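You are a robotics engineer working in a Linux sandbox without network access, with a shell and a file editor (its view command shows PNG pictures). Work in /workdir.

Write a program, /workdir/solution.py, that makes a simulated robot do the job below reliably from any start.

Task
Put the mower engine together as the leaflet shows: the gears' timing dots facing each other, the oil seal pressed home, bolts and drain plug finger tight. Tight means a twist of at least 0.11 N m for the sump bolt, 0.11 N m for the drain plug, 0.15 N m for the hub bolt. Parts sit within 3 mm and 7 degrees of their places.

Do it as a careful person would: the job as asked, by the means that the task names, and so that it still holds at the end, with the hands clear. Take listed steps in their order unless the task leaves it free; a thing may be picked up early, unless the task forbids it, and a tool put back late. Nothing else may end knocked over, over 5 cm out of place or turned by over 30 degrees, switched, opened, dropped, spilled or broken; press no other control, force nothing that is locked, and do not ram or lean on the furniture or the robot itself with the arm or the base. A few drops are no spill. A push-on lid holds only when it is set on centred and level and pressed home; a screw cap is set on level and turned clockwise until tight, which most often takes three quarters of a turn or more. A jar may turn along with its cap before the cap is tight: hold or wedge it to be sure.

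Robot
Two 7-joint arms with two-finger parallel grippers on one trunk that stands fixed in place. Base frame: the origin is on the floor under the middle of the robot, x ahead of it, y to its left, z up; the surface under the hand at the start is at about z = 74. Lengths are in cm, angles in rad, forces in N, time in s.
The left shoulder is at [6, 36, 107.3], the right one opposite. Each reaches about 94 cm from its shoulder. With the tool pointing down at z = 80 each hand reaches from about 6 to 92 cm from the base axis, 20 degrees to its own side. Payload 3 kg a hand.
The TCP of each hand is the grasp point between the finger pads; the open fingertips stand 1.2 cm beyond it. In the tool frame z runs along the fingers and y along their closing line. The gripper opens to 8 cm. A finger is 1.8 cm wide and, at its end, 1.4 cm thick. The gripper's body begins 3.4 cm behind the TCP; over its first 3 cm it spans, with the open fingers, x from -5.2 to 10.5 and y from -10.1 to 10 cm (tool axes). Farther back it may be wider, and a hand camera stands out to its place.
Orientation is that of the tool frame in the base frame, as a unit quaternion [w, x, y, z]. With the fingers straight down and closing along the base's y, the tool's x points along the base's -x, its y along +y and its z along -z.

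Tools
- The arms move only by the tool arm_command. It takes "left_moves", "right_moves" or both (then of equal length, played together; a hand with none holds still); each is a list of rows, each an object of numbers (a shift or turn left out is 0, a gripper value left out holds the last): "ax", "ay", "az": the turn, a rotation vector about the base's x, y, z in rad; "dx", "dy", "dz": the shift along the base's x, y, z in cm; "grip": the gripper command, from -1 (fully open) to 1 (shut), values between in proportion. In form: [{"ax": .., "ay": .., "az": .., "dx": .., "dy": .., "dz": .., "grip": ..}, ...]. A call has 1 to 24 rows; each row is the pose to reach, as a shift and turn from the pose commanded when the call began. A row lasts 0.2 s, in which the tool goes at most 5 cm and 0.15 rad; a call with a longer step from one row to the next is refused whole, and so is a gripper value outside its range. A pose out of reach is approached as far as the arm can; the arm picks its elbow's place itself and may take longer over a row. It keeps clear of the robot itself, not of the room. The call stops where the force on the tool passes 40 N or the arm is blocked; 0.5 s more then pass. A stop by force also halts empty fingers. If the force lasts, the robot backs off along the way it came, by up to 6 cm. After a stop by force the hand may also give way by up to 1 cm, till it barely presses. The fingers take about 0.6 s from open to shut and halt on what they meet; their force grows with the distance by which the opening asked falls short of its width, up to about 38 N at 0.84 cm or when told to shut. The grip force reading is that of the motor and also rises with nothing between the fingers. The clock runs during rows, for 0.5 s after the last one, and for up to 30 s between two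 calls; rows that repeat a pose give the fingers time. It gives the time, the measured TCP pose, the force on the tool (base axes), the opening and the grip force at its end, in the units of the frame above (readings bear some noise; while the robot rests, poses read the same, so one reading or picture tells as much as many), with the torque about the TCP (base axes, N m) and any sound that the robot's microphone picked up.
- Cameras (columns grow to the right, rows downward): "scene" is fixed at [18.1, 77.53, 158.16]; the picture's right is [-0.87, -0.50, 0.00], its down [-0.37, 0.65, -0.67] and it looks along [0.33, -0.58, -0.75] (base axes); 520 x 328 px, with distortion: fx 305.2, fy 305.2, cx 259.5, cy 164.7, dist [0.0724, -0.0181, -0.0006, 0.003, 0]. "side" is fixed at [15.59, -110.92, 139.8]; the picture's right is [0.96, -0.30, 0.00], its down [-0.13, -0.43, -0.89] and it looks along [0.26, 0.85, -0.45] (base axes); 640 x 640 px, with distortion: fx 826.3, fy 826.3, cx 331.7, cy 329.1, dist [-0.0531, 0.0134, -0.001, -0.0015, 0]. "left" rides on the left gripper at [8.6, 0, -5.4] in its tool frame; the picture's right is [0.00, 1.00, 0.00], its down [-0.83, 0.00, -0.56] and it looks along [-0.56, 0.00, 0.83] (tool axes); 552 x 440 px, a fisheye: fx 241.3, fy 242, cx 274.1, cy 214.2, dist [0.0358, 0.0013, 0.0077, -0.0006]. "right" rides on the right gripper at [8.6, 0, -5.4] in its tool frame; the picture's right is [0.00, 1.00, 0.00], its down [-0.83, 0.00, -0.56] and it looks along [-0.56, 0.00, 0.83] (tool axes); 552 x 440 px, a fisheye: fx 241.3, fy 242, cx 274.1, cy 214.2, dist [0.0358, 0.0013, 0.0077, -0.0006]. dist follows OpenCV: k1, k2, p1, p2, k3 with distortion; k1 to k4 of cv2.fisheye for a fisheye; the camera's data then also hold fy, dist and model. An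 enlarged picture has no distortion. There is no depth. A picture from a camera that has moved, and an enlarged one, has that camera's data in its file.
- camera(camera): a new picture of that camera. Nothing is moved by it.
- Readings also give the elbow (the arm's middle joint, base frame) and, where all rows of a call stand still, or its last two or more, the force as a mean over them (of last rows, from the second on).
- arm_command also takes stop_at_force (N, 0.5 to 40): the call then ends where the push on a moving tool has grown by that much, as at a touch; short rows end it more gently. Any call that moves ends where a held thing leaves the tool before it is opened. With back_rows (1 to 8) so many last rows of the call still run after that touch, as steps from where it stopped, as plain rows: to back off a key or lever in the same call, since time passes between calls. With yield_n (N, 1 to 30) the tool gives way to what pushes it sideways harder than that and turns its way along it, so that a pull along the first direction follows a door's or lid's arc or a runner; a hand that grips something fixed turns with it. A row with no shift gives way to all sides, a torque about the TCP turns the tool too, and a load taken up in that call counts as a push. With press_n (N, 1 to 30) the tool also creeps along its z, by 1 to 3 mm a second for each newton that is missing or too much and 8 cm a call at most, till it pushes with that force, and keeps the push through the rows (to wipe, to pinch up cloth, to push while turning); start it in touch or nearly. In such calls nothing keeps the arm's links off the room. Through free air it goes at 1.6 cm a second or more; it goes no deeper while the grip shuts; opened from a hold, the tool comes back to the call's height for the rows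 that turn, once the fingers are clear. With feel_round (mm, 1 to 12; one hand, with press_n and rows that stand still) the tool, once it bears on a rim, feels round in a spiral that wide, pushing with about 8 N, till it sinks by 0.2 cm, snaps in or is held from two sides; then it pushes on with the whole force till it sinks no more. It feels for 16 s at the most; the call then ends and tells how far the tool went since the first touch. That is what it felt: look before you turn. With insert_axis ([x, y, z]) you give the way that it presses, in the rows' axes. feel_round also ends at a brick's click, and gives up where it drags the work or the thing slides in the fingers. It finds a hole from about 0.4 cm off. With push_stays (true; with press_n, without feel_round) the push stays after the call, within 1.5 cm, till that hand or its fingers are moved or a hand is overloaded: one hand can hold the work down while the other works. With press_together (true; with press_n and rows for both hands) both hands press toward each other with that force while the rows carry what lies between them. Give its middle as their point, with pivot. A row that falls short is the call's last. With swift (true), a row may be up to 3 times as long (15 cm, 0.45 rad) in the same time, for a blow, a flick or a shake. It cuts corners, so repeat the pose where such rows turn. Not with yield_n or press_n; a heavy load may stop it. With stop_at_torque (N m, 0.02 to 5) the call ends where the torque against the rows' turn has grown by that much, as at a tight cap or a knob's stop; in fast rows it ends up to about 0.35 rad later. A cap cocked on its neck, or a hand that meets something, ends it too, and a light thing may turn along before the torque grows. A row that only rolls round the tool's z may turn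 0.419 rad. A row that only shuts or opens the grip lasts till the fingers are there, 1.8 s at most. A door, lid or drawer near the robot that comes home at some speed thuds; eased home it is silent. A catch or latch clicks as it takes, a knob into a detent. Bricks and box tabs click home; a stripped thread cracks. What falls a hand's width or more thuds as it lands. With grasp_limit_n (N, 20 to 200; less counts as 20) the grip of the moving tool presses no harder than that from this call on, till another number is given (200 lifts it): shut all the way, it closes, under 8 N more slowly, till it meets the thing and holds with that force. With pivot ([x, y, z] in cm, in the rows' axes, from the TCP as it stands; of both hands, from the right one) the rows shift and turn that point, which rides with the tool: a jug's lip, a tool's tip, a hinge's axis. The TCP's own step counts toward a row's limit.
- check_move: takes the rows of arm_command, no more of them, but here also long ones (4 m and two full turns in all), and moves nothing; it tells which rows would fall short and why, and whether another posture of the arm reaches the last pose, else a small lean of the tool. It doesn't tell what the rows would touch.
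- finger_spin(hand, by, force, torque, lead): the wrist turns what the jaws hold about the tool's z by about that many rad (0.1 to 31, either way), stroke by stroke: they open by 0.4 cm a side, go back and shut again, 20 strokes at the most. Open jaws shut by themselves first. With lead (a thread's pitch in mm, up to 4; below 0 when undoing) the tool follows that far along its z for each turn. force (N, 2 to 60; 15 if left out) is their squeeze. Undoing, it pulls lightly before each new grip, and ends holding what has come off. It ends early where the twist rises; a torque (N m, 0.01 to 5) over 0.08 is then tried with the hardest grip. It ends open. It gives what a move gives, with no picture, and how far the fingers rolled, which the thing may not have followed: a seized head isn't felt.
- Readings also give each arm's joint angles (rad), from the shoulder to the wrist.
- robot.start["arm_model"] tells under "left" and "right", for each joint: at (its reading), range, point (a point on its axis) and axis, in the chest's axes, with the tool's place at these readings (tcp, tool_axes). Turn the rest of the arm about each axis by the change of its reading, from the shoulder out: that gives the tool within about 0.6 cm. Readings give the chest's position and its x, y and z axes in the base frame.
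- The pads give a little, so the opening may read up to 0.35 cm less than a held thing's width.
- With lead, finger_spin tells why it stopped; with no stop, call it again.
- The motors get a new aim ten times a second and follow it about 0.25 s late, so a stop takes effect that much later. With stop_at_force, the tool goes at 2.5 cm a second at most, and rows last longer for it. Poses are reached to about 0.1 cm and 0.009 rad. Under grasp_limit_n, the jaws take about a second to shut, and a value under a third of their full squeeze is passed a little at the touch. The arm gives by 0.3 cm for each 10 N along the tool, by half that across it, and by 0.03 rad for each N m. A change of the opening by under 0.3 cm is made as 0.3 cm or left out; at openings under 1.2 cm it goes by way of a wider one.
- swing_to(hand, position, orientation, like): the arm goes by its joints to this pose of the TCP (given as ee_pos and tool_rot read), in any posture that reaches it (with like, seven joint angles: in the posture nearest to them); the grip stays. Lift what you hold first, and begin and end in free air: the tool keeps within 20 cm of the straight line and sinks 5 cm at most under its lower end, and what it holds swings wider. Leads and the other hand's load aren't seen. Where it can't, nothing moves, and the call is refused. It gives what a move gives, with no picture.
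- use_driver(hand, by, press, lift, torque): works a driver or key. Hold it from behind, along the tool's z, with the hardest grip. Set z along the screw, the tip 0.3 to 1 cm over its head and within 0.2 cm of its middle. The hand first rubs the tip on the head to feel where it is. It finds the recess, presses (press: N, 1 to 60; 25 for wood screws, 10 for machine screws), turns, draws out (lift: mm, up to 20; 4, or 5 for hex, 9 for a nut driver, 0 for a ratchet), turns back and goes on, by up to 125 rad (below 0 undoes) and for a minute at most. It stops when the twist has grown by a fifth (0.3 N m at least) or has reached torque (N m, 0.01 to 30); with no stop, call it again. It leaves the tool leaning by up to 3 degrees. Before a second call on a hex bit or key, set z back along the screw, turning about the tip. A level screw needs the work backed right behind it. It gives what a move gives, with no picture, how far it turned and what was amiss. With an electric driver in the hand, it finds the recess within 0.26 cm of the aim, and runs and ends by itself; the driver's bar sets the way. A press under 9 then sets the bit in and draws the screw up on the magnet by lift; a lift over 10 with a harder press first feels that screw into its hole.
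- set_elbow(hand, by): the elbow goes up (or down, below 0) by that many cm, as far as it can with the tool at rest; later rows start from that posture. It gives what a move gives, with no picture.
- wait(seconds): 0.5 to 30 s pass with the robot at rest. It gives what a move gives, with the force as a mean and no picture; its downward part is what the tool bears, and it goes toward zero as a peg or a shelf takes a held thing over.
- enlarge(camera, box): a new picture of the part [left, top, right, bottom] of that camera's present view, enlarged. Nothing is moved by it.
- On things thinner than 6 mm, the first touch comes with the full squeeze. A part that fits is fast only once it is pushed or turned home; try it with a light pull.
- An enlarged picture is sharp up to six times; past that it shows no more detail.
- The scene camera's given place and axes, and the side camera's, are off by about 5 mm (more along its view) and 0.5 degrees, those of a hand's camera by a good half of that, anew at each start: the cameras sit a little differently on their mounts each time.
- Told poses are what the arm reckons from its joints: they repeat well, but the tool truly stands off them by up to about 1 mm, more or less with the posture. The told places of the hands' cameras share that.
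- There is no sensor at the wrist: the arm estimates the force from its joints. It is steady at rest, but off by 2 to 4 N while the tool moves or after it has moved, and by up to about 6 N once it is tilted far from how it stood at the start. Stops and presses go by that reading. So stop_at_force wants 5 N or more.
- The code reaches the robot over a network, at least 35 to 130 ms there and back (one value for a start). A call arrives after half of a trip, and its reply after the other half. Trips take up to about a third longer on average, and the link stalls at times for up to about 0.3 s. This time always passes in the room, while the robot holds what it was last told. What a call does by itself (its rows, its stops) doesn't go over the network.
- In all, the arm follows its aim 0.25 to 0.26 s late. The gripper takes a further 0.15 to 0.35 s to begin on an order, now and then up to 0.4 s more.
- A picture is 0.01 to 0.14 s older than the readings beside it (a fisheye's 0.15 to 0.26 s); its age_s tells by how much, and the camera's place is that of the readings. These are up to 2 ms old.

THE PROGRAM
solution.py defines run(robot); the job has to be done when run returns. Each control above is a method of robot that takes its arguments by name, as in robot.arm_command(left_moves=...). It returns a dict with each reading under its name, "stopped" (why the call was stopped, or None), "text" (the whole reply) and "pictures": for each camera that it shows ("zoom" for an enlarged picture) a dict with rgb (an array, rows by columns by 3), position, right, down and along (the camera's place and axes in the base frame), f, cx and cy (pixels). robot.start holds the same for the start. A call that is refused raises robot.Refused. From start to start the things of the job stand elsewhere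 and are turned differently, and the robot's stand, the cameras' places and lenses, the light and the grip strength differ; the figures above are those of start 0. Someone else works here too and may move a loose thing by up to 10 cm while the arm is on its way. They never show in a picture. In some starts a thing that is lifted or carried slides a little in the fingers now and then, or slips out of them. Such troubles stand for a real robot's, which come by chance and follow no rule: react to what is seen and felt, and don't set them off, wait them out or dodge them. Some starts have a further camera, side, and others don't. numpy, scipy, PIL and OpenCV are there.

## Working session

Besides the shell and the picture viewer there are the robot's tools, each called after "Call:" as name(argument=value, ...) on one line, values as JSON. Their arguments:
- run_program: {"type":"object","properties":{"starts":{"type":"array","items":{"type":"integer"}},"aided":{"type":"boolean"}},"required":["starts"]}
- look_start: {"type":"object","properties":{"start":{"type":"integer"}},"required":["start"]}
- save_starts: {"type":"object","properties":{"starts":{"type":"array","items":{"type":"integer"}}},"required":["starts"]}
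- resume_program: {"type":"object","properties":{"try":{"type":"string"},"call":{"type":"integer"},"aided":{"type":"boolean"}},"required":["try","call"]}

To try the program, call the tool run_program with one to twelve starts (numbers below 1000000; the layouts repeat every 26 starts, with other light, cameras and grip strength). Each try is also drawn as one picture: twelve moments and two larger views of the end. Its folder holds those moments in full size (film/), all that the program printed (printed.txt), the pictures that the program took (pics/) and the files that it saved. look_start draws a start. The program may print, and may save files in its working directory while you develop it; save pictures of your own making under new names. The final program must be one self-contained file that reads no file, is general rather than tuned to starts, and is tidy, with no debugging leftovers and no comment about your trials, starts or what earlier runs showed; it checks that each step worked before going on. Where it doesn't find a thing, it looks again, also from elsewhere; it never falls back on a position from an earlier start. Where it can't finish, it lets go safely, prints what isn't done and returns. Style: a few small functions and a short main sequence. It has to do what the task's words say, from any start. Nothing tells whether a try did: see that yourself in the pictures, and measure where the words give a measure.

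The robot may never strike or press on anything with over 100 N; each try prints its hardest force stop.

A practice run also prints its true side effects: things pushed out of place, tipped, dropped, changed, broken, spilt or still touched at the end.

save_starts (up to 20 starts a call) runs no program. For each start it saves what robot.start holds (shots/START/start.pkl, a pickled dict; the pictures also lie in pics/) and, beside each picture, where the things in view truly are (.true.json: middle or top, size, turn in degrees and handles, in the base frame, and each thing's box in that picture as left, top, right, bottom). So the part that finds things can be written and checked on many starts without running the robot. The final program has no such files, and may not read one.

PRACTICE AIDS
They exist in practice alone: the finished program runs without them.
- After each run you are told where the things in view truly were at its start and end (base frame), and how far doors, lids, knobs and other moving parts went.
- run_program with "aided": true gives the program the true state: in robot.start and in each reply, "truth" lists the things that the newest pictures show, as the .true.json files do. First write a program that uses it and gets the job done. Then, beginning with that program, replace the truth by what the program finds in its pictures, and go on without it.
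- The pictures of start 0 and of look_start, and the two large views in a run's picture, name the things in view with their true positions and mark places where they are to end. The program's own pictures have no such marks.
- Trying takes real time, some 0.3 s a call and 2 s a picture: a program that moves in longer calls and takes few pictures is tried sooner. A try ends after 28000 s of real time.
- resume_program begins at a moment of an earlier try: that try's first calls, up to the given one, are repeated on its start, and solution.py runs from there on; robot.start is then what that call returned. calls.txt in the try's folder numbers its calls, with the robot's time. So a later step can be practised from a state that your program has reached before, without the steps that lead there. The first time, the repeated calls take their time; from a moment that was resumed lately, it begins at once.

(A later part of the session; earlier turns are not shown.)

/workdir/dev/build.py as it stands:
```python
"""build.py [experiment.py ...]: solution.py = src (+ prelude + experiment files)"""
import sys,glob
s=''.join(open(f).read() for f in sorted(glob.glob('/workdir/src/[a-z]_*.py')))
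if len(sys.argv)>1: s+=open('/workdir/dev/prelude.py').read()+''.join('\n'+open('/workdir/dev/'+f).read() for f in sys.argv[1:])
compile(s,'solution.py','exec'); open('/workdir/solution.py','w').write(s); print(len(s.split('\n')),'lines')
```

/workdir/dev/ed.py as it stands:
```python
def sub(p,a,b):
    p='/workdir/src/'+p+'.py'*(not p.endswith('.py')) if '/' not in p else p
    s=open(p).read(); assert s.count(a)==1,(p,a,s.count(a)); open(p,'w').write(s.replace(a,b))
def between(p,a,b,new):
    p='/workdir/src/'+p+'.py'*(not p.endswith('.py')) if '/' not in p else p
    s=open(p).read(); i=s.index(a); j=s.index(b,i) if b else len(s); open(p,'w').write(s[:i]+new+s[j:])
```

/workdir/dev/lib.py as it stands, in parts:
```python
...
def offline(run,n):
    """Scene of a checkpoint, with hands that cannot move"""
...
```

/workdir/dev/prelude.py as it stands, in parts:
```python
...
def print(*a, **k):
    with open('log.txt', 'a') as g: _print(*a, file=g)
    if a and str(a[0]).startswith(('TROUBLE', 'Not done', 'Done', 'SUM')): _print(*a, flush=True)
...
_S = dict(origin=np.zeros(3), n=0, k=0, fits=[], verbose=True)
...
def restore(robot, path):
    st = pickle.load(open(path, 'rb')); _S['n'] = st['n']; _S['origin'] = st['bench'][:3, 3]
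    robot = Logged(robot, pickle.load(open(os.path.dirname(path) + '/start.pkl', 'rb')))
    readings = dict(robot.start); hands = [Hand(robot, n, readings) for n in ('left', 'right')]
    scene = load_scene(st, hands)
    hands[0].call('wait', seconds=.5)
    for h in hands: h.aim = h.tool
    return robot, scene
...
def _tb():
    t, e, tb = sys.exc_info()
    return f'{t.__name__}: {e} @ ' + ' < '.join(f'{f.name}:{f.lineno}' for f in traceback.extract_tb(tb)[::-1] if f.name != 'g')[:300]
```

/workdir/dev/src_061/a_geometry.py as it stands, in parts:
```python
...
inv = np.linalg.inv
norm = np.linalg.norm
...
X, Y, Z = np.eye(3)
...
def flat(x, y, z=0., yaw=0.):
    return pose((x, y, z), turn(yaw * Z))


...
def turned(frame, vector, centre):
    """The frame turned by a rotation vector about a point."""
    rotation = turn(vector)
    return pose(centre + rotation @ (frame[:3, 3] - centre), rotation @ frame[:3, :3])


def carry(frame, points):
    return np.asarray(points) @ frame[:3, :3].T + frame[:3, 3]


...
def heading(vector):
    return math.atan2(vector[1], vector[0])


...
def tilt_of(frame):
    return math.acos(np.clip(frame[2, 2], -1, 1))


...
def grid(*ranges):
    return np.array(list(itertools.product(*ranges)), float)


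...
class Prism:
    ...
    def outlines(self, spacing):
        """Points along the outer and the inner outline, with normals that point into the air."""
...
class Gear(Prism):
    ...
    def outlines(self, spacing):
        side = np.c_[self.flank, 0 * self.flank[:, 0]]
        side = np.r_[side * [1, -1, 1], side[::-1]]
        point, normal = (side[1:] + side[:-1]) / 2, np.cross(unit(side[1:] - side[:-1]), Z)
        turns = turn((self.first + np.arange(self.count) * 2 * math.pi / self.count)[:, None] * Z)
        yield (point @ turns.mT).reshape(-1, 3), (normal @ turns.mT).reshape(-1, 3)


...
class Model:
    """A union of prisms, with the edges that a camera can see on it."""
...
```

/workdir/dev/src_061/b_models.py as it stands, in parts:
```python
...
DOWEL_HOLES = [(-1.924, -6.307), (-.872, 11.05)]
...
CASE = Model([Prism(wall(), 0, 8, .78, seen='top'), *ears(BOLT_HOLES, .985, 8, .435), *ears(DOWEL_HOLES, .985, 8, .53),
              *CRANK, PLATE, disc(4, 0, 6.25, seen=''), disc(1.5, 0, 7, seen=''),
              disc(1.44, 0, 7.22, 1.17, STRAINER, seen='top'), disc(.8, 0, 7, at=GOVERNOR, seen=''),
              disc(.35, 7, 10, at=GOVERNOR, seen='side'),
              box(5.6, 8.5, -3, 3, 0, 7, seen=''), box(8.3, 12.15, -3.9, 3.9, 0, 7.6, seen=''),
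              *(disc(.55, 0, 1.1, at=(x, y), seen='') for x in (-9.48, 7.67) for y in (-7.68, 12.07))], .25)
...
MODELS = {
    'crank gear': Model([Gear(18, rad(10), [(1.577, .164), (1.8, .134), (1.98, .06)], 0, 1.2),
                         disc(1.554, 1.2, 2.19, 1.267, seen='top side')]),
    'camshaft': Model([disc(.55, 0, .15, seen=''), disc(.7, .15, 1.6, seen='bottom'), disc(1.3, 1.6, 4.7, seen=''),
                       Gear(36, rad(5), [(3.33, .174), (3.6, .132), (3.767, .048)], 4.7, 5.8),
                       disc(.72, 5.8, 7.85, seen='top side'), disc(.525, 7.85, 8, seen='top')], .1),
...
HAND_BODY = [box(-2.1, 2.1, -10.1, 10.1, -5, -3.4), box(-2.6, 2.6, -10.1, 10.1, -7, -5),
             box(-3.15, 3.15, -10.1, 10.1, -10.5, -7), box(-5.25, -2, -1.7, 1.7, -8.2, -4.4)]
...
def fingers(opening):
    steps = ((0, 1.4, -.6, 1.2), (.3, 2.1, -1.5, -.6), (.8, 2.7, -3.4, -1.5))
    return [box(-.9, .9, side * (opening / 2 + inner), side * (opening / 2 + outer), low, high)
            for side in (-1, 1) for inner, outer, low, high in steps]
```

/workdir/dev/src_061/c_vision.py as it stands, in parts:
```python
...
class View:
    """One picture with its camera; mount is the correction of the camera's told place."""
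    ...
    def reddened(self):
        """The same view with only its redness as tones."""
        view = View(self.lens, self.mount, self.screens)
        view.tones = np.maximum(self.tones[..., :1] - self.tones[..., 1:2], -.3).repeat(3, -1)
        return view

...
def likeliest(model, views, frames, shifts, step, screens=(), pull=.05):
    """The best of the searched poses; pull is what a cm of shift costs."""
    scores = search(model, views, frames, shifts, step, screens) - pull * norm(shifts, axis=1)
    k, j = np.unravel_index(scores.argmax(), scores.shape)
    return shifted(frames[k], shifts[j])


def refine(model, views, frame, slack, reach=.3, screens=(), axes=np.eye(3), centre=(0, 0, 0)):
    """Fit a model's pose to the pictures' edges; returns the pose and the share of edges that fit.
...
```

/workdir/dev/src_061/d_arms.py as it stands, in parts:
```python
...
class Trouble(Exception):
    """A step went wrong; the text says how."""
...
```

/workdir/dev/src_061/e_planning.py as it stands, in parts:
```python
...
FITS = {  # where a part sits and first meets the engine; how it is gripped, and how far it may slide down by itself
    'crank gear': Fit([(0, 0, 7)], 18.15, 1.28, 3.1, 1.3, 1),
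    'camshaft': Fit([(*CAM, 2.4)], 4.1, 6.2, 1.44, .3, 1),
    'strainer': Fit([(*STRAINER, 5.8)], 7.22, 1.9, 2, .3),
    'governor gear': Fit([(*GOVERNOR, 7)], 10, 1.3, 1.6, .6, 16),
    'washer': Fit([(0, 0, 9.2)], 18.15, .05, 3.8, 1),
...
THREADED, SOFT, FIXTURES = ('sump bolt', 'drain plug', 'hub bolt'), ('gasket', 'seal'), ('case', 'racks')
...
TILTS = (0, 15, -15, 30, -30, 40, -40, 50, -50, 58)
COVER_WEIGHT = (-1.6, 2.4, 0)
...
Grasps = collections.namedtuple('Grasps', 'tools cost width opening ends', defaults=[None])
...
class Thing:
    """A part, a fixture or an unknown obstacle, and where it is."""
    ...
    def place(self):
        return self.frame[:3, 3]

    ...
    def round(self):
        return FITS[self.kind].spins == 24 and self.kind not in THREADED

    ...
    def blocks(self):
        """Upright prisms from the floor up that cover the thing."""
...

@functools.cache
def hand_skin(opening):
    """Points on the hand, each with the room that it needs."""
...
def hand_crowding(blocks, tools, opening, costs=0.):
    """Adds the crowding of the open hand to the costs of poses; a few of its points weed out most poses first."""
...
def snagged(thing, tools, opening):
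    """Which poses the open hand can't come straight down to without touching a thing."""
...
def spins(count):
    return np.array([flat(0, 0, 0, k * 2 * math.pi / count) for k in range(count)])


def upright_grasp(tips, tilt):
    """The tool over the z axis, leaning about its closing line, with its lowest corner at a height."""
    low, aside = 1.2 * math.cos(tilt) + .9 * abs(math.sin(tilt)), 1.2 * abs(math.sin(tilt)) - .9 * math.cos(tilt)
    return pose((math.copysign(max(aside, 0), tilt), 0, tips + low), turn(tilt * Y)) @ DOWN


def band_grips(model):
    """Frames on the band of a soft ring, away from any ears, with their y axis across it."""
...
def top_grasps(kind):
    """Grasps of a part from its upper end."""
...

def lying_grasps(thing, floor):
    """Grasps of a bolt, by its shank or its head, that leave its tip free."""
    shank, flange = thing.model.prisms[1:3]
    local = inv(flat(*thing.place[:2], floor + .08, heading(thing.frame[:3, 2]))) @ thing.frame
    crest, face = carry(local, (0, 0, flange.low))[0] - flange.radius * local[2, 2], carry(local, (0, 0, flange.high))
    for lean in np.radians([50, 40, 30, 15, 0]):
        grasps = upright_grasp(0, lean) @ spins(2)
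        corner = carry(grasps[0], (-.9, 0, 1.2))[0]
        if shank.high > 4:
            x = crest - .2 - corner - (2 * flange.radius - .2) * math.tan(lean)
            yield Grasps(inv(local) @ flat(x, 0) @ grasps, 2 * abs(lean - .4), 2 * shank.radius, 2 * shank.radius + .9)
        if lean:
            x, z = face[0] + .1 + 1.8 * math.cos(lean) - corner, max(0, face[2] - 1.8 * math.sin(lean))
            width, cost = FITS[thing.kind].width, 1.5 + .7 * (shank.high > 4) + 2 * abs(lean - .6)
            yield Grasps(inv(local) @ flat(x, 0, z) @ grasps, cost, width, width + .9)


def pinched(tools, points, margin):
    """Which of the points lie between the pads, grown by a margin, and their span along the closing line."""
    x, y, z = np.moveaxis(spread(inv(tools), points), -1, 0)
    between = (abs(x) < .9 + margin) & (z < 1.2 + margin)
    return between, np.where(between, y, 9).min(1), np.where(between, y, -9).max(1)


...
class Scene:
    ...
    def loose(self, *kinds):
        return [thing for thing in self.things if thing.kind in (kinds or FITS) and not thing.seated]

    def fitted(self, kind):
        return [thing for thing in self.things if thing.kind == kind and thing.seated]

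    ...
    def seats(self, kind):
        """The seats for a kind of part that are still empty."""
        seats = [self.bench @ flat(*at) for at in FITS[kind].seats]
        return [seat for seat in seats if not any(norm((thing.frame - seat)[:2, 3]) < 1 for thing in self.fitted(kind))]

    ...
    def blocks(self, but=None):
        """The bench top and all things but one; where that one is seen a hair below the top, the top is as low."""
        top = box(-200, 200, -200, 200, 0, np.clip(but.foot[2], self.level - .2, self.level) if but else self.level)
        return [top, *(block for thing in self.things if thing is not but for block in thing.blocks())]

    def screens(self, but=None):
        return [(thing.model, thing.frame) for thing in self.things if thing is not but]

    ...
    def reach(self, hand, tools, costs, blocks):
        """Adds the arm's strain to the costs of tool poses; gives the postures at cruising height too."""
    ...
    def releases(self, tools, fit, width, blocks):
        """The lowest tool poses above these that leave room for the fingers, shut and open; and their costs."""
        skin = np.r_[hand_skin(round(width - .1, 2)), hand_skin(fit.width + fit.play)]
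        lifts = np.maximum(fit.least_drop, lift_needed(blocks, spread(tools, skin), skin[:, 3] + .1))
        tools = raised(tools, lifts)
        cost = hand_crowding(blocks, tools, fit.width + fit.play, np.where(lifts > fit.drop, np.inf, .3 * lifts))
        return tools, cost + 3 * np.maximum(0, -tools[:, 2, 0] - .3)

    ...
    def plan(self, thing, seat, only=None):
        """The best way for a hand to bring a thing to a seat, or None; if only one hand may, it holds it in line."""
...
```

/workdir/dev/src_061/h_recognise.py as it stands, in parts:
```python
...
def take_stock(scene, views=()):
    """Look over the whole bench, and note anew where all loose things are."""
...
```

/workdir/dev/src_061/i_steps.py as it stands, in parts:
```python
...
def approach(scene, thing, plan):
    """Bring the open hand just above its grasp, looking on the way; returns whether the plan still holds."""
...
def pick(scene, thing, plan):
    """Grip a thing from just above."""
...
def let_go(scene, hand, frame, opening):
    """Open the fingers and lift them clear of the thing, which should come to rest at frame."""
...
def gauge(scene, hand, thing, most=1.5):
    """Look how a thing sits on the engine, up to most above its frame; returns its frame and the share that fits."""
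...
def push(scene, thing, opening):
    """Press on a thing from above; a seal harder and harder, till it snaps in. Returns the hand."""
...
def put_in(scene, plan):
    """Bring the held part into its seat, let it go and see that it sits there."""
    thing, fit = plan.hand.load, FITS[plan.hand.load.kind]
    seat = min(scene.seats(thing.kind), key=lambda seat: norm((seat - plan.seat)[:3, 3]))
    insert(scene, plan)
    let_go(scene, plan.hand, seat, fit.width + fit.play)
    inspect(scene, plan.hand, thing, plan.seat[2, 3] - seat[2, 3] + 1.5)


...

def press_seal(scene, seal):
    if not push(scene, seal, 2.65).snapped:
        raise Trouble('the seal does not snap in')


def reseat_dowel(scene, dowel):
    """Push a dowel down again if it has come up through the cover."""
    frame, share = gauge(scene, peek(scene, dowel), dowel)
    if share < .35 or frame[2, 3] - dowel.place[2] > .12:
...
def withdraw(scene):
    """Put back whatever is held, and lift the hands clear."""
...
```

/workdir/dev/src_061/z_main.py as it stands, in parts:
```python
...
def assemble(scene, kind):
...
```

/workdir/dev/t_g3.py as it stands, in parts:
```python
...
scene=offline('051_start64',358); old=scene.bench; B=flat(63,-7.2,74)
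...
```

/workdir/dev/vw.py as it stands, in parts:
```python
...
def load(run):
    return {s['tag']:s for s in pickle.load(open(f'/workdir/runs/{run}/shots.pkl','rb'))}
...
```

```bash
cd /workdir && cat > dev/t_g5.py <<'EOF'
from t_g3 import *
scene.task='gasket'; scene.setbacks=0
for hole,a in ((1,-.145),(1,.1),(0,.1),(0,-.1)):
    t=Thing('gasket',turned(B@flat(0,0,8.05),a*Z,carry(B,D[hole]))); scene.things.append(t); blocks=scene.blocks(t); fit=FITS['gasket']; seat=scene.seats('gasket')[0]
    print(hole,a)
    for k,g in enumerate(top_grasps('gasket')):
        tools=t.frame@g.tools; c1=hand_crowding(blocks,tools,g.opening,g.cost); c2=hand_crowding(blocks,tools,0,c1)
        rel_,c3=scene.releases(seat@g.tools,fit,g.width,blocks)
        r=[np.isfinite(scene.reach(h,tools,c2,blocks)[0]) for h in scene.hands]
        print('  ',k,TILTS[3:][k%8],len(tools),'open',np.isfinite(c1).sum(),'shut',np.isfinite(c2).sum(),'seat',np.isfinite(c3).sum(),'both',np.isfinite(c2+c3).sum(),'reach',[x.sum() for x in r],[(x&np.isfinite(c3)).sum() for x in r], np.unique(g.tools[np.isfinite(c2),:2,3].round(),axis=0).tolist()[:5])
    scene.things.remove(t)
EOF
time dev/r dev/t_g5.py; sed -n 1,32p src/b_models.py; grep -n "def fingers" -A14 src/b_models.py
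```

```text
1 -0.145
   0 30 188 open 0 shut 0 seat 2 both 0 reach [np.int64(0), np.int64(0)] [np.int64(0), np.int64(0)] []
   1 -30 188 open 0 shut 0 seat 2 both 0 reach [np.int64(0), np.int64(0)] [np.int64(0), np.int64(0)] []
   2 40 188 open 1 shut 0 seat 6 both 0 reach [np.int64(0), np.int64(0)] [np.int64(0), np.int64(0)] []
   3 -40 188 open 1 shut 0 seat 6 both 0 reach [np.int64(0), np.int64(0)] [np.int64(0), np.int64(0)] []
   4 50 188 open 0 shut 0 seat 15 both 0 reach [np.int64(0), np.int64(0)] [np.int64(0), np.int64(0)] []
   5 -50 188 open 1 shut 0 seat 12 both 0 reach [np.int64(0), np.int64(0)] [np.int64(0), np.int64(0)] []
   6 58 188 open 0 shut 0 seat 20 both 0 reach [np.int64(0), np.int64(0)] [np.int64(0), np.int64(0)] []


# --------------------------------------------------------------------------------------- models
# The bench frame has its origin on the bench top under the crankshaft; the cylinder points along x.

BOLT_HOLES = [(-8.03, -4.90), (4.50, 8.965), (4.29, -4.81), (-6.30, 7.866)]
DOWEL_HOLES = [(-1.924, -6.307), (-.872, 11.05)]
CAM, GOVERNOR, STRAINER, DRAIN = (0, 5.4), (-5.01, 4.04), (-5.39, -2.40), (-2.98, 5.79)
ENGINE_MIDDLE = (-1, 2, 8)


def wall(grown=0.):
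    return [(*at, radius + grown) for at, radius in
            (((0, 0), 5.79), (CAM, 5.08), (GOVERNOR, 3.18), (STRAINER, 2.98))]


def ears(holes, radius, high, bore):
    return [disc(radius, 0, high, bore, at, seen='top') for at in holes]


PLATE = box(-10.18, 8.37, -8.38, 12.77, 0, .6, seen='')
CRANK = [disc(1.25, 7, 13.9, seen='side'), disc(1.1, 13.9, 18., seen='side'), disc(.96, 18., 18.15, .61, seen='top')]
CASE = Model([Prism(wall(), 0, 8, .78, seen='top'), *ears(BOLT_HOLES, .985, 8, .435), *ears(DOWEL_HOLES, .985, 8, .53),
              *CRANK, PLATE, disc(4, 0, 6.25, seen=''), disc(1.5, 0, 7, seen=''),
              disc(1.44, 0, 7.22, 1.17, STRAINER, seen='top'), disc(.8, 0, 7, at=GOVERNOR, seen=''),
              disc(.35, 7, 10, at=GOVERNOR, seen='side'),
              box(5.6, 8.5, -3, 3, 0, 7, seen=''), box(8.3, 12.15, -3.9, 3.9, 0, 7.6, seen=''),
              *(disc(.55, 0, 1.1, at=(x, y), seen='') for x in (-9.48, 7.67) for y in (-7.68, 12.07))], .25)
RACKS = Model([box(-7.7, -4.2, -39.2, -19.4, 0, 4.75), box(-15.2, -11.7, -35.4, -27.3, 0, 1.35),
               box(-1.15, 2.2, -16.15, -12.45, 0, 3.), box(7, 10.6, 29.4, 33, 0, 2.1),
               box(4.8, 5.9, -36.8, -16.8, 0, 1.2), box(11.1, 12.2, -36.8, -16.8, 0, 1.2),
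               box(5.9, 11.1, -27.6, -26, 0, .4), disc(1.7, 0, 1.4, at=(-13.5, -21.3)),
78:def fingers(opening):
79-    steps = ((0, 1.4, -.6, 1.2), (.3, 2.1, -1.5, -.6), (.8, 2.7, -3.4, -1.5))
80-    return [box(-.9, .9, side * (opening / 2 + inner), side * (opening / 2 + outer), low, high)
81-            for side in (-1, 1) for inner, outer, low, high in steps]Traceback (most recent call last):
  File "/workdir/dev/t_g5.py", line 10, in <module>
    print('  ',k,TILTS[3:][k%8],len(tools),'open',np.isfinite(c1).sum(),'shut',np.isfinite(c2).sum(),'seat',np.isfinite(c3).sum(),'both',np.isfinite(c2+c3).sum(),'reach',[x.sum() for x in r],[(x&np.isfinite(c3)).sum() for x in r], np.unique(g.tools[np.isfinite(c2),:2,3].round(),axis=0).tolist()[:5])
                 ~~~~~~~~~^^^^^
IndexError: tuple index out of range

real	0m3.347s
user	0m3.100s
sys	0m0.244s
```

```bash
cd /workdir && cat > dev/t_s1.py <<'EOF'
from dry import *
d='/workdir/runs/061_start201'
calls=[l.split() for l in open(d+'/calls.txt')]; shots=[c for c in calls if c[3] in('camera','enlarge')]
files=sorted((f for f in glob.glob(d+'/pics/*.png') if not f.split('/')[-1].startswith('000_')),key=lambda f:int(f.split('/')[-1].split('_')[0]))
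B=flat(63,22.8,74); C=B@flat(0,0,8.12); S=MODELS['seal']; ims=[]
for k in range(311,len(files)-1):
    if shots[k][3]=='camera':
        vs=[View({**json.load(open(files[j][:-3]+'json')),'rgb':np.ascontiguousarray(cv2.imread(files[j])[...,::-1])},np.zeros(6)) for j in (k,k+1)]
        f=likeliest(MODELS['cover'],vs,[C],grid(*[np.linspace(-.8,.8,11)]*3),.16,[(CASE,B)])
        for r in (.3,.15): f,s=refine(MODELS['cover'],vs,f,(.3,.3,.3,0,0,0),r,[(CASE,f@inv(C)@B)])
        g=f@flat(0,0,13-8.12); sc=[(CASE,f@inv(C)@B),(MODELS['cover'],f)]
        for r in (.2,.1): g,s2=refine(S,[vs[1].reddened()],g,(.02,.02,.2,0,0,0),r,sc)
        n=int(shots[k+1][0]); im=vs[1].rgb.astype(float)+1; red=((im[...,0]>1.6*im[...,1])&(im[...,0]>1.6*im[...,2]))[240:420,180:400]
        print(k,n,round(s,2),round(s2,2),(inv(f)@g)[:3,3].round(3)+(0,0,8.12),red.sum(),np.diff([float(c[1]) for c in calls[n-1:n+14]]).round(1).tolist())
        ims.append(cv2.resize(vs[1].rgb[225:425,190:390,::-1],(400,400)))
cv2.imwrite('/tmp/m.png',np.hstack([ims[0],ims[1],ims[-1]]))
EOF
dev/r dev/t_s1.py; for f in runs/04[4-9]*/log.txt runs/05*/log.txt; do grep -m1 -B1 "GAUGE gasket" $f | head -1 | sed 's/.*share//; s/moved.*//'; done | tr -s ' ' | cut -c1-90
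```

```text
311 1550 0.58 0.57 [-0.022  0.028 13.24 ] 6684 [1.4, 5.1, 3.0, 2.9, 1.8, 3.0, 1.7, 3.0, 1.8, 1.5, 2.6, 1.7, 2.2, 2.6]
325 1603 0.6 0.68 [-0.001  0.019 13.016] 5083 [1.4, 5.2, 2.9, 3.0, 1.7, 3.0, 1.8, 2.9, 1.8, 1.5, 2.6, 1.6, 2.1, 2.7]
340 1661 0.59 0.65 [-0.005  0.026 13.01 ] 4811 [1.5, 5.2, 3.0, 3.0, 1.8, 2.9, 1.8, 3.0, 1.7, 1.6, 2.5, 1.6, 2.2, 2.4]
354 1713 0.61 0.67 [ 0.008  0.015 12.96 ] 4966 [1.6, 5.1, 3.0, 2.9, 1.8, 3.0, 1.7, 3.0, 1.5, 1.6, 2.5, 1.4, 2.2, 1.8]
368 1765 0.59 0.65 [-0.002  0.024 13.007] 4834 [1.6, 5.2, 2.9, 3.0, 1.7, 3.0, 1.8, 2.9, 1.8, 1.5, 2.6, 1.4, 2.1, 2.5]
383 1819 0.6 0.61 [-0.003  0.029 13.005] 4951 [1.6, 5.1, 3.0, 2.9, 1.8, 2.9, 1.8, 3.0, 1.7, 1.6, 2.5, 1.5, 2.2, 2.6]
397 1869 0.59 0.61 [-0.006  0.029 13.005] 4802 [1.6, 5.1, 3.0, 3.0, 1.7, 3.0, 1.9, 2.9, 1.8, 1.6, 2.5, 1.6, 2.1, 1.6]
411 1921 0.61 0.65 [ 0.008  0.008 12.961] 4802 [1.6, 5.2, 3.0, 2.9, 1.8, 2.9, 1.8, 2.9, 1.8, 1.6, 2.5, 1.4, 2.1, 2.3]
427 1981 0.59 0.62 [-0.015  0.03  13.015] 4605 [1.6, 5.1, 3.0, 3.0, 1.7, 3.0, 1.7, 3.0, 1.7, 1.6, 2.6, 1.3, 2.2, 2.4]
441 2033 0.59 0.6 [-0.013  0.029 13.012] 4732 [1.6, 5.2, 2.9, 3.0, 1.7, 3.0, 1.7, 3.0, 1.8, 1.5, 2.6, 1.5, 2.2]
 0.93 at [-0.086 -0.012 8.019] yaw 0.1 axis [0. 0. 1.] 
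 0.86 at [-0.009 -0.041 8.104] yaw 0.0 axis [0. 0. 1.] 
 0.92 at [-0.063 0.029 7.94 ] yaw -0.1 axis [0. 0. 1.] 
 0.91 at [ 0.004 -0.03 8.048] yaw 0.2 axis [0. 0. 1.] 
 0.92 at [-0.079 0.088 8.032] yaw 0.5 axis [0. 0. 1.] 
 0.92 at [-0.003 -0.024 8.051] yaw -0.0 axis [0. 0. 1.] 
 0.91 at [0.058 0.034 8.116] yaw -0.1 axis [0. 0. 1.] 
 0.84 at [-0.013 -0.012 7.949] yaw 0.3 axis [0. 0. 1.] 
 0.89 at [-0.062 -0.037 8.034] yaw 0.3 axis [0. 0. 1.] 
 0.94 at [0.011 0.028 8.046] yaw 0.5 axis [0. 0. 1.] 
 0.71 at [-0.125 0.053 8.066] yaw 1.0 axis [0. 0. 1.] 
 0.93 at [0.03 0.017 8.077] yaw 0.0 axis [0. 0. 1.] 
 0.93 at [ 0.022 -0.051 7.945] yaw -0.4 axis [0. 0. 1.] 
 0.93 at [ 0.005 -0.028 7.985] yaw -0.0 axis [0. 0. 1.] 
 0.91 at [-0.039 -0.024 8.053] yaw -0.4 axis [0. 0. 1.] 
 0.93 at [0.066 0.004 7.974] yaw 0.0 axis [0. 0. 1.] 
 0.94 at [-0.098 -0.042 8.016] yaw -0.1 axis [-0.001 -0.001 1. ] 
 0.92 at [0.041 0.071 7.988] yaw -0.2 axis [0.003 0.002 1. ] 
 0.93 at [0.004 0.105 8.041] yaw 0.4 axis [0.002 0.006 1. ] 
 0.83 at [0.044 0.037 8.062] yaw 0.3 axis [ 0.004 -0.002 1. ] 
 0.89 at [-0.014 -0.029 8.155] yaw 0.1 axis [-0.002 0.013 1. ] 
 0.87 at [0.057 0.044 7.967] yaw 0.6 axis [0.003 0.001 1. ] 
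 0.92 at [-0.015 0.077 8.028] yaw -0.2 axis [-0.002 0.006 1. ] 
 0.93 at [0.076 0.033 8.015] yaw -0.0 axis [ 0.003 -0.001 1. ] 
 0.91 at [-0.043 -0.022 8.012] yaw 0.0 axis [-0. 0.006 1. ] 
 0.88 at [-0.03 0.026 7.904] yaw 0.1 axis [0.001 0.001 1. ] 
 0.92 at [-0.081 -0.015 7.902] yaw -0.2 axis [-0. -0.001 1. ] 
 0.92 at [-0.064 -0.057 8.015] yaw 0.0 axis [-0.005 -0.002 1. ] 
 0.93 at [-0.037 0.022 8.038] yaw 0.1 axis [-0.001 0.005 1. ] 
 0.93 at [-0.049 -0.046 7.93 ] yaw -0.0 axis [-0.001 0.004 1. ] 
 0.96 at [0.059 0.017 9.102] yaw 0.2 axis [0.053 0.001 0.999] 
 0.95 at [-0.031 0.042 7.983] yaw -0.0 axis [0.001 0.002 1. ] 
 0.91 at [-0.044 0.048 8.257] yaw 0.2 axis [-0.007 0.011 1. ] 
 0.91 at [0.044 0.021 7.941] yaw -0.0 axis [-0. -0.002 1. ] 
 0.91 at [-0.062 -0.08 8.086] yaw 0.0 axis [-0.01 0.002 1. ] 
 0.95 at [ 0.199 -0.006 8.555] yaw -0.8 axis [ 0.017 -0.065 0.998] 
 0.93 at [0.007 0.066 8.015] yaw -0.0 axis [0.002 0.001 1. ] 
 0.94 at [0.077 0.032 8.048] yaw 0.3 axis [0.001 0. 1. ] 
 0.91 at [0.039 0.029 9.049] yaw 0.1 axis [0.051 0.013 0.999] 
 0.91 at [0.069 0.036 9.02 ] yaw 0.1 axis [0.05 0.01 0.999] 
 0.93 at [-0.027 0.042 7.893] yaw 0.5 axis [-0.006 0.005 1. ] 
 0.92 at [-0.122 0.041 8.008] yaw -0.0 axis [-0.003 0.001 1. ] 
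```

```bash
cd /workdir && dev/e <<'EOF'
from ed import *
sub('i_steps','''def press_seal(scene, seal):
    if not push(scene, seal, 2.65).snapped:
        raise Trouble('the seal does not snap in')
''','''def press_seal(scene, seal):
    """The seal is home once it is heard to snap in, or is seen right down after the hardest push."""
    hand = push(scene, seal, 2.65)
    if not hand.snapped:
        frame, share = gauge(scene, hand, seal, .6)
        if share < .35 or frame[2, 3] - seal.place[2] > .06 + .02 * scene.setbacks:
            raise Trouble('the seal does not go home')
''')
sub('i_steps',"let_go(scene, plan.hand, seat, fit.width + fit.play)","let_go(scene, plan.hand, seat, max(plan.width, fit.width) + fit.play)")
sub('e_planning','''        skin = np.r_[hand_skin(round(width - .1, 2)), hand_skin(fit.width + fit.play)]
''','''        opening = max(width, fit.width) + fit.play
        skin = np.r_[hand_skin(round(width - .1, 2)), hand_skin(opening)]
''')
sub('e_planning',"cost = hand_crowding(blocks, tools, fit.width + fit.play, np.where","cost = hand_crowding(blocks, tools, opening, np.where")
between('e_planning','@functools.cache\ndef top_grasps','def lying_grasps','''def ear_grips(model):
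    """Frames on the outer half of a ring's ears, with their y axis along the band."""
    rim, out = next(model.prisms[0].outlines(.3))
    ears = [(ear.circles[0, :2], out[norm(rim[:, :2] - ear.circles[0, :2], axis=1).argmin()]) for ear in model.prisms[1:]]
    return np.array([flat(*at + .55 * way[:2], 0, heading(way) + side * math.pi) for at, way in ears for side in (0, 1)])


@functools.cache
def top_grasps(kind):
    """Grasps of a part from its upper end; the gasket is taken by an ear where there is no room at its band."""
    fit, model, soft, own, families = FITS[kind], MODELS[kind], kind in SOFT, list(Thing(kind, np.eye(4)).blocks()), []
    grips = [(band_grips(model) if soft else spins(12)[1::2] if kind in THREADED else spins(24), fit.width, 0)]
    grips += [(ear_grips(model), 2 * model.prisms[1].circles[0, 2], 12)] if kind == 'gasket' else []
    shorts, tilts = (0, .35)[:1 + (fit.tips < 0)], np.radians(TILTS[3 * soft:])
    for (sides, width, handicap), short, tilt in itertools.product(grips, shorts, tilts):
        tools = sides @ upright_grasp(fit.tips + short, tilt)
        sag = .6 * abs(tools[:, :3, 1] @ np.cross(COVER_WEIGHT, Z)) * (kind == 'cover')
        costs = handicap + 2 * abs(tilt) + 4 * short + sag + hand_crowding(own, tools, width + .9)
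        families.append(Grasps(tools, costs, width, width + .9))
    return families


''')
EOF
grep -n "def ear_grips" -B4 -A28 src/e_planning.py | cut -c1-60 | grep -n "def \|functools"; python3 dev/build.py
cat > dev/t_g5.py <<'EOF'
from t_g3 import *
scene.task='gasket'; scene.setbacks=0
print([np.isfinite(g.cost).sum().item() for g in top_grasps('gasket')])
for hole in (1,0):
  for a in (-.2,-.145,-.1,.1,.145,.2):
    t=Thing('gasket',turned(B@flat(0,0,8.05),a*Z,carry(B,D[hole]))); scene.things.append(t); t0=time.time()
    p=scene.plan(t,scene.seats('gasket')[0]); print(hole,a,p and (p.hand.name,round(p.cost,1),p.width,p.grasp[:3,3].round(2),np.degrees(tilt_of(p.grasp)).round(),p.grasp[2,0].round(2),(p.seat[2,3]-74).round(2)),round(time.time()-t0,1))
    scene.things.remove(t)
t=Thing('gasket',B@flat(9.7,-29,1.2)); scene.things.append(t); t0=time.time()
p=scene.plan(t,scene.seats('gasket')[0]); print('rack',p.hand.name,round(p.cost,1),p.width,p.grasp[:3,3].round(2),round(time.time()-t0,1))
EOF
time dev/r dev/t_g5.py
```

```text
5:189:def ear_grips(model):
12:196-@functools.cache
13:197-def top_grasps(kind):
27:211-def lying_grasps(thing, floor):
2432 lines
[169, 156, 179, 144, 88, 140, 67, 188, 181, 188, 153, 98, 148, 88, 10, 10, 12, 12, 12, 12, 9, 12, 12, 12, 12, 12, 12, 12]
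1 -0.2 ('left', np.float64(15.6), np.float64(2.04), array([-8.7 , -5.49,  0.76]), np.float64(130.0), np.float64(0.77), np.float64(8.69)) 1.2
1 -0.145 ('left', np.float64(16.3), np.float64(2.04), array([-8.85, -5.62,  0.7 ]), np.float64(122.0), np.float64(0.85), np.float64(8.68)) 1.0
1 -0.1 ('left', np.float64(17.5), np.float64(2.04), array([-8.85, -5.62,  0.7 ]), np.float64(122.0), np.float64(0.85), np.float64(8.68)) 0.9
1 0.1 ('right', np.float64(19.5), np.float64(2.04), array([ 5.02, -5.62,  1.05]), np.float64(122.0), np.float64(0.85), np.float64(8.33)) 0.8
1 0.145 ('left', np.float64(17.6), np.float64(2.04), array([4.94, 9.3 , 1.14]), np.float64(150.0), np.float64(0.5), np.float64(8.25)) 0.9
1 0.2 ('left', np.float64(17.3), np.float64(2.04), array([5.  , 9.35, 1.15]), np.float64(140.0), np.float64(0.64), np.float64(8.37)) 1.2
0 -0.2 ('right', np.float64(16.3), np.float64(2.04), array([ 5.02, -5.62,  0.7 ]), np.float64(122.0), np.float64(0.85), np.float64(8.68)) 1.2
0 -0.145 ('right', np.float64(17.0), np.float64(2.04), array([ 5.02, -5.62,  0.7 ]), np.float64(122.0), np.float64(0.85), np.float64(8.68)) 1.1
0 -0.1 ('right', np.float64(18.0), np.float64(2.04), array([ 4.88, -5.47,  1.11]), np.float64(130.0), np.float64(0.77), np.float64(8.34)) 1.1
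0 0.1 ('left', np.float64(18.1), np.float64(2.04), array([-8.85, -5.62,  1.05]), np.float64(122.0), np.float64(0.85), np.float64(8.33)) 0.7
0 0.145 ('left', np.float64(16.9), np.float64(2.04), array([-8.85, -5.62,  0.7 ]), np.float64(122.0), np.float64(0.85), np.float64(8.68)) 0.8
0 0.2 ('right', np.float64(16.3), np.float64(2.04), array([-6.95,  8.74,  0.7 ]), np.float64(122.0), np.float64(0.85), np.float64(8.68)) 1.0
rack right 6.1 0.87 [5.01 3.26 1.14] 3.5
real	0m17.093s
user	0m16.811s
sys	0m0.276s
```

```bash
cd /workdir && cat > dev/t_s2.py <<'EOF'
from dry import *
import dry
d='/workdir/runs/061_start201'
files=sorted((f for f in glob.glob(d+'/pics/*.png') if not f.split('/')[-1].startswith('000_')),key=lambda f:int(f.split('/')[-1].split('_')[0]))
n=int(re.findall(r"CHECKPOINT (\d+) {'after': \['seal'",open('/workdir/runs/051_start64/log.txt').read())[0])
scene=offline('051_start64',n); old=scene.bench; B=flat(63,22.8,74)
for t in scene.things: t.frame=B@inv(old)@t.frame
scene.bench,scene.level=B,74; scene.things=[t for t in scene.things if t.seated or t.kind in FIXTURES]
hand=scene.hands[0 if 'left' in files[311] else 1]
def V(k,mount=np.zeros(6)):
    v=View({**json.load(open(files[k][:-3]+'json')),'rgb':np.ascontiguousarray(cv2.imread(files[k])[...,::-1])},mount)
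    v.screens=[(Model(HAND_BODY+fingers(4.65)),v.told@inv(hand.camera))]; return v
cover=scene.fitted('cover')[0]; seal=scene.fitted('seal')[0]; vs=[V(311),V(312)]; f=cover.frame
for r in (.8,.5,.3,.15): f,s=refine(cover.model,vs,f,(.01,.01,.01,0,0,.001,.3,.3,.3,.006,.006,.006),r,scene.screens(cover))
m=vs[0].mount; print(s,m.round(3))
for k in (311,325,340,354,368,383):
    q=[V(k,m),V(k+1,m)]; hand.look=lambda *a:q.pop(0)
    fr,sh=gauge(scene,hand,seal,.6); print(k,round(fr[2,3]-seal.place[2],3),round(sh,2))
EOF
dev/r dev/t_s2.py
cat > dev/z1.py <<'EOF'
def run(robot):
    robot, scene = restore(robot, '/workdir/runs/051_start64/state_0358.pkl')
    global ATTEMPTS
    ATTEMPTS = 2
    try:
        scene.task = 'gasket'; thing, seat = scene.loose('gasket')[0], scene.seats('gasket')[0]
        plan = scene.plan(thing, turned(seat, -.13 * Z, carry(scene.bench, (*DOWEL_HOLES[1], 8))))
        approach(scene, thing, plan); pick(scene, thing, plan)
        try: put_in(scene, plan)
        except Trouble as t: print('Trouble:', t)
        scene.setbacks = 1; withdraw(scene); take_stock(scene)
        assemble(scene, 'gasket')
    except Exception: print('TROUBLE', _tb())
    print('SUM', _S['n'], [l.strip() for l in open('log.txt') if l.startswith(('Trouble', 'GAUGE'))])
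EOF
python3 dev/build.py z1.py; grep -c Trouble runs/051_start64/log.txt
```

```text
0.7491948944091168 [-0.213  0.243  0.647  0.012  0.002  0.007]
311 0.135 0.57
325 -0.079 0.55
340 -0.083 0.55
354 -0.093 0.52
368 -0.092 0.5
383 -0.065 0.59
2596 lines
1
```

Call:
resume_program(try="051_start64", call=358, aided=true)

```text
start 64: the program ran to its end; ended at 782 s after 14 calls; force stops 0; side effects: none; picture: runs/062_start64/film.png
truly, at the start (base frame, cm): crank gear middle [73.9, 17.9, 75.1], turned 36.0 degrees; camshaft middle [72.0, 34.0, 78.4], turned -140.0 degrees; governor gear middle [73.3, 57.4, 75.1], turned -92.0 degrees; governor spool middle [73.5, 46.0, 74.7], turned 30.0 degrees; oil strainer middle [45.8, -24.0, 75.5], turned -73.0 degrees; thrust washer middle [49.5, -18.5, 75.5], turned -90.0 degrees; dowel pin middle [49.7, 0.0, 75.2], turned 122.0 degrees; dowel pin middle [45.5, -19.8, 75.2], turned -107.0 degrees; sump gasket middle [71.1, -23.8, 75.3], turned -90.0 degrees; sump cover middle [53.2, 25.5, 76.6], turned -108.0 degrees; drive pulley middle [85.2, 42.7, 74.9], turned -53.0 degrees; drive hub middle [91.7, 33.4, 75.6], turned 155.0 degrees; oil seal middle [46.2, 9.9, 74.4], turned -52.0 degrees; sump bolt middle [48.4, -10.8, 74.6], turned 85.0 degrees; sump bolt middle [77.6, -8.3, 74.7], turned -32.0 degrees; sump bolt middle [46.9, -40.7, 74.6], turned -153.0 degrees
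truly, at the end (base frame, cm): crank gear middle [63.0, 2.8, 82.1], turned -90.0 degrees; camshaft middle [63.0, 8.2, 80.4], turned -90.0 degrees; governor gear middle [58.0, 6.8, 82.1], turned 154.0 degrees; governor spool middle [58.0, 6.9, 83.8], turned -119.0 degrees; oil strainer middle [57.6, 0.4, 81.3], turned 16.0 degrees; thrust washer middle [63.0, 2.8, 83.3], turned -35.0 degrees; dowel pin middle [61.0, -3.5, 82.0], turned 168.0 degrees; dowel pin middle [62.1, 13.9, 82.0], turned 164.0 degrees; sump gasket middle [71.7, -23.6, 75.3], turned -91.0 degrees; sump cover middle [53.2, 25.5, 76.6], turned -108.0 degrees; drive pulley middle [85.2, 42.7, 74.9], turned -53.0 degrees; drive hub middle [91.7, 33.4, 75.6], turned 155.0 degrees; oil seal middle [46.2, 9.9, 74.4], turned -52.0 degrees; sump bolt middle [48.4, -10.8, 74.6], turned 85.0 degrees; sump bolt middle [77.6, -8.3, 74.7], turned -32.0 degrees; sump bolt middle [46.9, -40.7, 74.6], turned -153.0 degrees
TROUBLE Trouble: the fingers missed the gasket @ pick:2074 < run:2589
SUM 372 []
```

```bash
cd /workdir; dev/lg 062_start64 358 380 '' 190 | tail -22
```

```text
 359 t755 wait r {'seconds': 0.5} -> [-2.16,-6.32,12.16] side -105 tilt 16.3 F[-0.8,0.1,-0.7] o1.84 g0.0 w1
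>> approach 359 t755 gasket@[9.9,-29.1,1.3] right cost 18.3 w2.04 o2.94 to [-1.4,-0.0,8.3]/0
 360 t764 arm_c r 10x[0.0,0.0,21.83] -> [-2.2,-6.3,34.0] side -105 tilt 16.3 F[2.3,0.1,-1.5] o1.84 g0.1 w3
 361 t766 swing r -> [1.49,-34.38,34.0] side -139 tilt 30.0 F[1.8,-1.8,-0.6] o1.84 g0.1 dq 0.02 w1
 362 t768 arm_c r 2x[0.0,0.0,0.0] g8.0 -> [1.49,-34.36,34.0] side -139 tilt 30.1 F[1.7,-1.9,-0.8] o7.97 g0.0 w1
 364 t770 arm_c r 8x[0.0,0.01,-20.67] -> [1.51,-34.36,13.32] side -139 tilt 30.0 F[2.5,-0.2,-0.3] o7.97 g0.2 w1
 fit_0365_001_gasket share 0.71 at [ 9.705 -28.974 1.243] yaw 0.3 moved [-0.027 -0.034 0.051] turned [0. 0. 0.622]
 366 t771 arm_c r 3x[-0.13,0.06,-2.33] -> [1.38,-34.24,10.98] side -138 tilt 30.1 F[-0.6,-1.4,-0.8] o7.97 g0.1 w1
 367 t774 arm_c r 8x[0.0,0.0,-5.12] {'saf': 10.0} -> [1.37,-34.31,5.87] side -139 tilt 30.0 F[0.8,-0.3,-0.1] o7.97 g0.0 w1
 fit_0368_002_gasket share 0.69 at [ 9.718 -28.972 1.243] yaw 0.3 moved [-0.016 0.032 -0. ] turned [0. 0. 0.376]
>> pick 368 t774 gasket@[9.7,-29.0,1.3] right cost 18.3 w2.04 o2.94 to [-1.4,-0.0,8.3]/0
 369 t776 arm_c r 2x[0.0,0.0,0.0] g2.9 -> [1.37,-34.31,5.87] side -138 tilt 30.0 F[0.8,-0.3,-0.1] o2.92 g0.1 w1
 370 t779 arm_c r 10x[0.01,-0.0,-3.51] {'saf': 10.0} -> [1.36,-34.29,2.38] side -138 tilt 30.0 F[0.3,0.2,0.1] o2.92 g0.1 w1
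 371 t780 arm_c r 2x[0.0,0.0,0.0] g0.0 {'grasp_limit_n': 20} -> [1.36,-34.3,2.39] side -138 tilt 30.0 F[0.2,0.2,0.2] o0.0 g0.0 w1 stopped in row 1 (right hand): the held thing left the tool
 372 t782 arm_c r 2x[0.0,0.0,0.0] g2.9 -> [1.36,-34.3,2.39] side -138 tilt 30.0 F[0.3,0.2,0.0] o2.89 g0.0 w1
TROUBLE Trouble: the fingers missed the gasket @ pick:2074 < run:2589
SUM 372 []
```

```bash
cd /workdir && dev/e <<'EOF'
from ed import *
between('e_planning','def ear_grips','def lying_grasps','''def ear_grasps(model, grasp):
    """The grasp on each ear of a ring, closing along the band, wherever the pads cover the ear's widest part."""
    rim, out = next(model.prisms[0].outlines(.3))
    ears = [flat(x, y, 0, heading(out[norm(rim[:, :2] - (x, y), axis=1).argmin()]))
            for ear in model.prisms[1:] for x, y, _ in ear.circles]
    tools = np.array([flat(x, 0) @ grasp for x in np.linspace(-.6, .6, 13)])
    covering = tools[pinched(tools, model.height / 2 * Z[None], -.38)[0][:, 0]]
    return np.concatenate([ear @ side @ covering for ear in ears for side in spins(2)])


@functools.cache
def top_grasps(kind):
    """Grasps of a part from its upper end; the gasket is taken by an ear where there is no room at its band."""
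    def family(tools, costs, width):
        return Grasps(tools, costs + hand_crowding(own, tools, width + .9), width, width + .9)

    fit, model, soft, own, families = FITS[kind], MODELS[kind], kind in SOFT, list(Thing(kind, np.eye(4)).blocks()), []
    sides = band_grips(model) if soft else spins(12)[1::2] if kind in THREADED else spins(24)
    for short, tilt in itertools.product((0, .35)[:1 + (fit.tips < 0)], np.radians(TILTS[3 * soft:])):
        tools = sides @ upright_grasp(fit.tips + short, tilt)
        sag = .6 * abs(tools[:, :3, 1] @ np.cross(COVER_WEIGHT, Z)) * (kind == 'cover')
        families.append(family(tools, 2 * abs(tilt) + 4 * short + sag, fit.width))
    for tilt in np.radians(TILTS[5:]) if kind == 'gasket' else []:
        families.append(family(ear_grasps(model, upright_grasp(fit.tips, tilt)), 14, 2 * model.prisms[1].circles[0, 2]))
    return families


''')
EOF
python3 dev/build.py && dev/r dev/t_g5.py && python3 dev/build.py z1.py
```

```text
2437 lines
[169, 156, 179, 144, 88, 140, 67, 188, 181, 188, 153, 98, 148, 88, 23, 20, 25, 24, 18]
1 -0.2 ('left', np.float64(16.6), np.float64(2.04), array([-8.44, -5.26,  0.7 ]), np.float64(122.0), np.float64(0.85), np.float64(8.83)) 0.8
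1 -0.145 None 0.4
1 -0.1 None 0.5
1 0.1 None 0.6
1 0.145 None 0.5
1 0.2 None 0.7
0 -0.2 None 0.7
0 -0.145 None 0.8
0 -0.1 None 0.8
0 0.1 None 0.7
0 0.145 None 0.4
0 0.2 None 0.4
rack right 6.1 0.87 [5.01 3.26 1.14] 3.6
2601 lines
```

```bash
cd /workdir && python3 dev/build.py && cat > dev/t_g6.py <<'EOF'
from t_g3 import *
scene.task='gasket'; scene.setbacks=0
for hole,a in ((1,-.145),(1,.145),(0,.145),(0,-.145)):
    t=Thing('gasket',turned(B@flat(0,0,8.05),a*Z,carry(B,D[hole]))); scene.things.append(t); blocks=scene.blocks(t); fit=FITS['gasket']; seat=scene.seats('gasket')[0]
    print(hole,a)
    for k,g in enumerate(top_grasps('gasket')[14:]):
        tools=t.frame@g.tools; c1=hand_crowding(blocks,tools,g.opening,g.cost); c2=hand_crowding(blocks,tools,0,c1)
        rel_,c3=scene.releases(seat@g.tools,fit,g.width,blocks); ok=np.isfinite(c2)
        r=[np.isfinite(scene.reach(h,tools,c2,blocks)[0]) for h in scene.hands]
        print('  ',TILTS[5:][k],len(tools),'open',np.isfinite(c1).sum(),'shut',ok.sum(),'unsnagged',(ok&~snagged(t,tools,g.opening)).sum(),'seat',np.isfinite(c3+g.cost).sum(),'both',np.isfinite(c2+c3).sum(),'reach',[int(x.sum()) for x in r],[int((x&np.isfinite(c3)).sum()) for x in r], np.unique(g.tools[ok,:2,3].round(),axis=0).tolist()[:5], 'narrow', np.isfinite(hand_crowding(blocks,tools,2.5,g.cost)).sum())
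    scene.things.remove(t)
EOF
dev/r dev/t_g6.py
```

```text
2437 lines
1 -0.145
   40 60 open 1 shut 0 unsnagged 0 seat 6 both 0 reach [0, 0] [0, 0] [] narrow 1
   -40 60 open 1 shut 0 unsnagged 0 seat 6 both 0 reach [0, 0] [0, 0] [] narrow 1
   50 60 open 3 shut 0 unsnagged 0 seat 17 both 0 reach [0, 0] [0, 0] [] narrow 4
   -50 60 open 4 shut 0 unsnagged 0 seat 16 both 0 reach [0, 0] [0, 0] [] narrow 4
   58 60 open 5 shut 0 unsnagged 0 seat 17 both 0 reach [0, 0] [0, 0] [] narrow 5
1 0.145
   40 60 open 2 shut 0 unsnagged 0 seat 6 both 0 reach [0, 0] [0, 0] [] narrow 1
   -40 60 open 2 shut 0 unsnagged 0 seat 6 both 0 reach [0, 0] [0, 0] [] narrow 1
   50 60 open 6 shut 0 unsnagged 0 seat 17 both 0 reach [0, 0] [0, 0] [] narrow 2
   -50 60 open 6 shut 0 unsnagged 0 seat 16 both 0 reach [0, 0] [0, 0] [] narrow 3
   58 60 open 6 shut 0 unsnagged 0 seat 17 both 0 reach [0, 0] [0, 0] [] narrow 3
0 0.145
   40 60 open 2 shut 0 unsnagged 0 seat 6 both 0 reach [0, 0] [0, 0] [] narrow 0
   -40 60 open 2 shut 0 unsnagged 0 seat 6 both 0 reach [0, 0] [0, 0] [] narrow 0
   50 60 open 4 shut 0 unsnagged 0 seat 17 both 0 reach [0, 0] [0, 0] [] narrow 0
   -50 60 open 4 shut 0 unsnagged 0 seat 16 both 0 reach [0, 0] [0, 0] [] narrow 1
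   58 60 open 4 shut 0 unsnagged 0 seat 17 both 0 reach [0, 0] [0, 0] [] narrow 1
0 -0.145
   40 60 open 2 shut 1 unsnagged 1 seat 6 both 1 reach [0, 0] [0, 0] [[5.0, 9.0]] narrow 1
   -40 60 open 1 shut 0 unsnagged 0 seat 6 both 0 reach [0, 0] [0, 0] [] narrow 0
   50 60 open 3 shut 0 unsnagged 0 seat 17 both 0 reach [0, 0] [0, 0] [] narrow 1
   -50 60 open 4 shut 1 unsnagged 1 seat 16 both 1 reach [0, 0] [0, 0] [[5.0, 9.0]] narrow 2
   58 60 open 4 shut 1 unsnagged 1 seat 17 both 1 reach [0, 0] [0, 0] [[5.0, 9.0]] narrow 2
```

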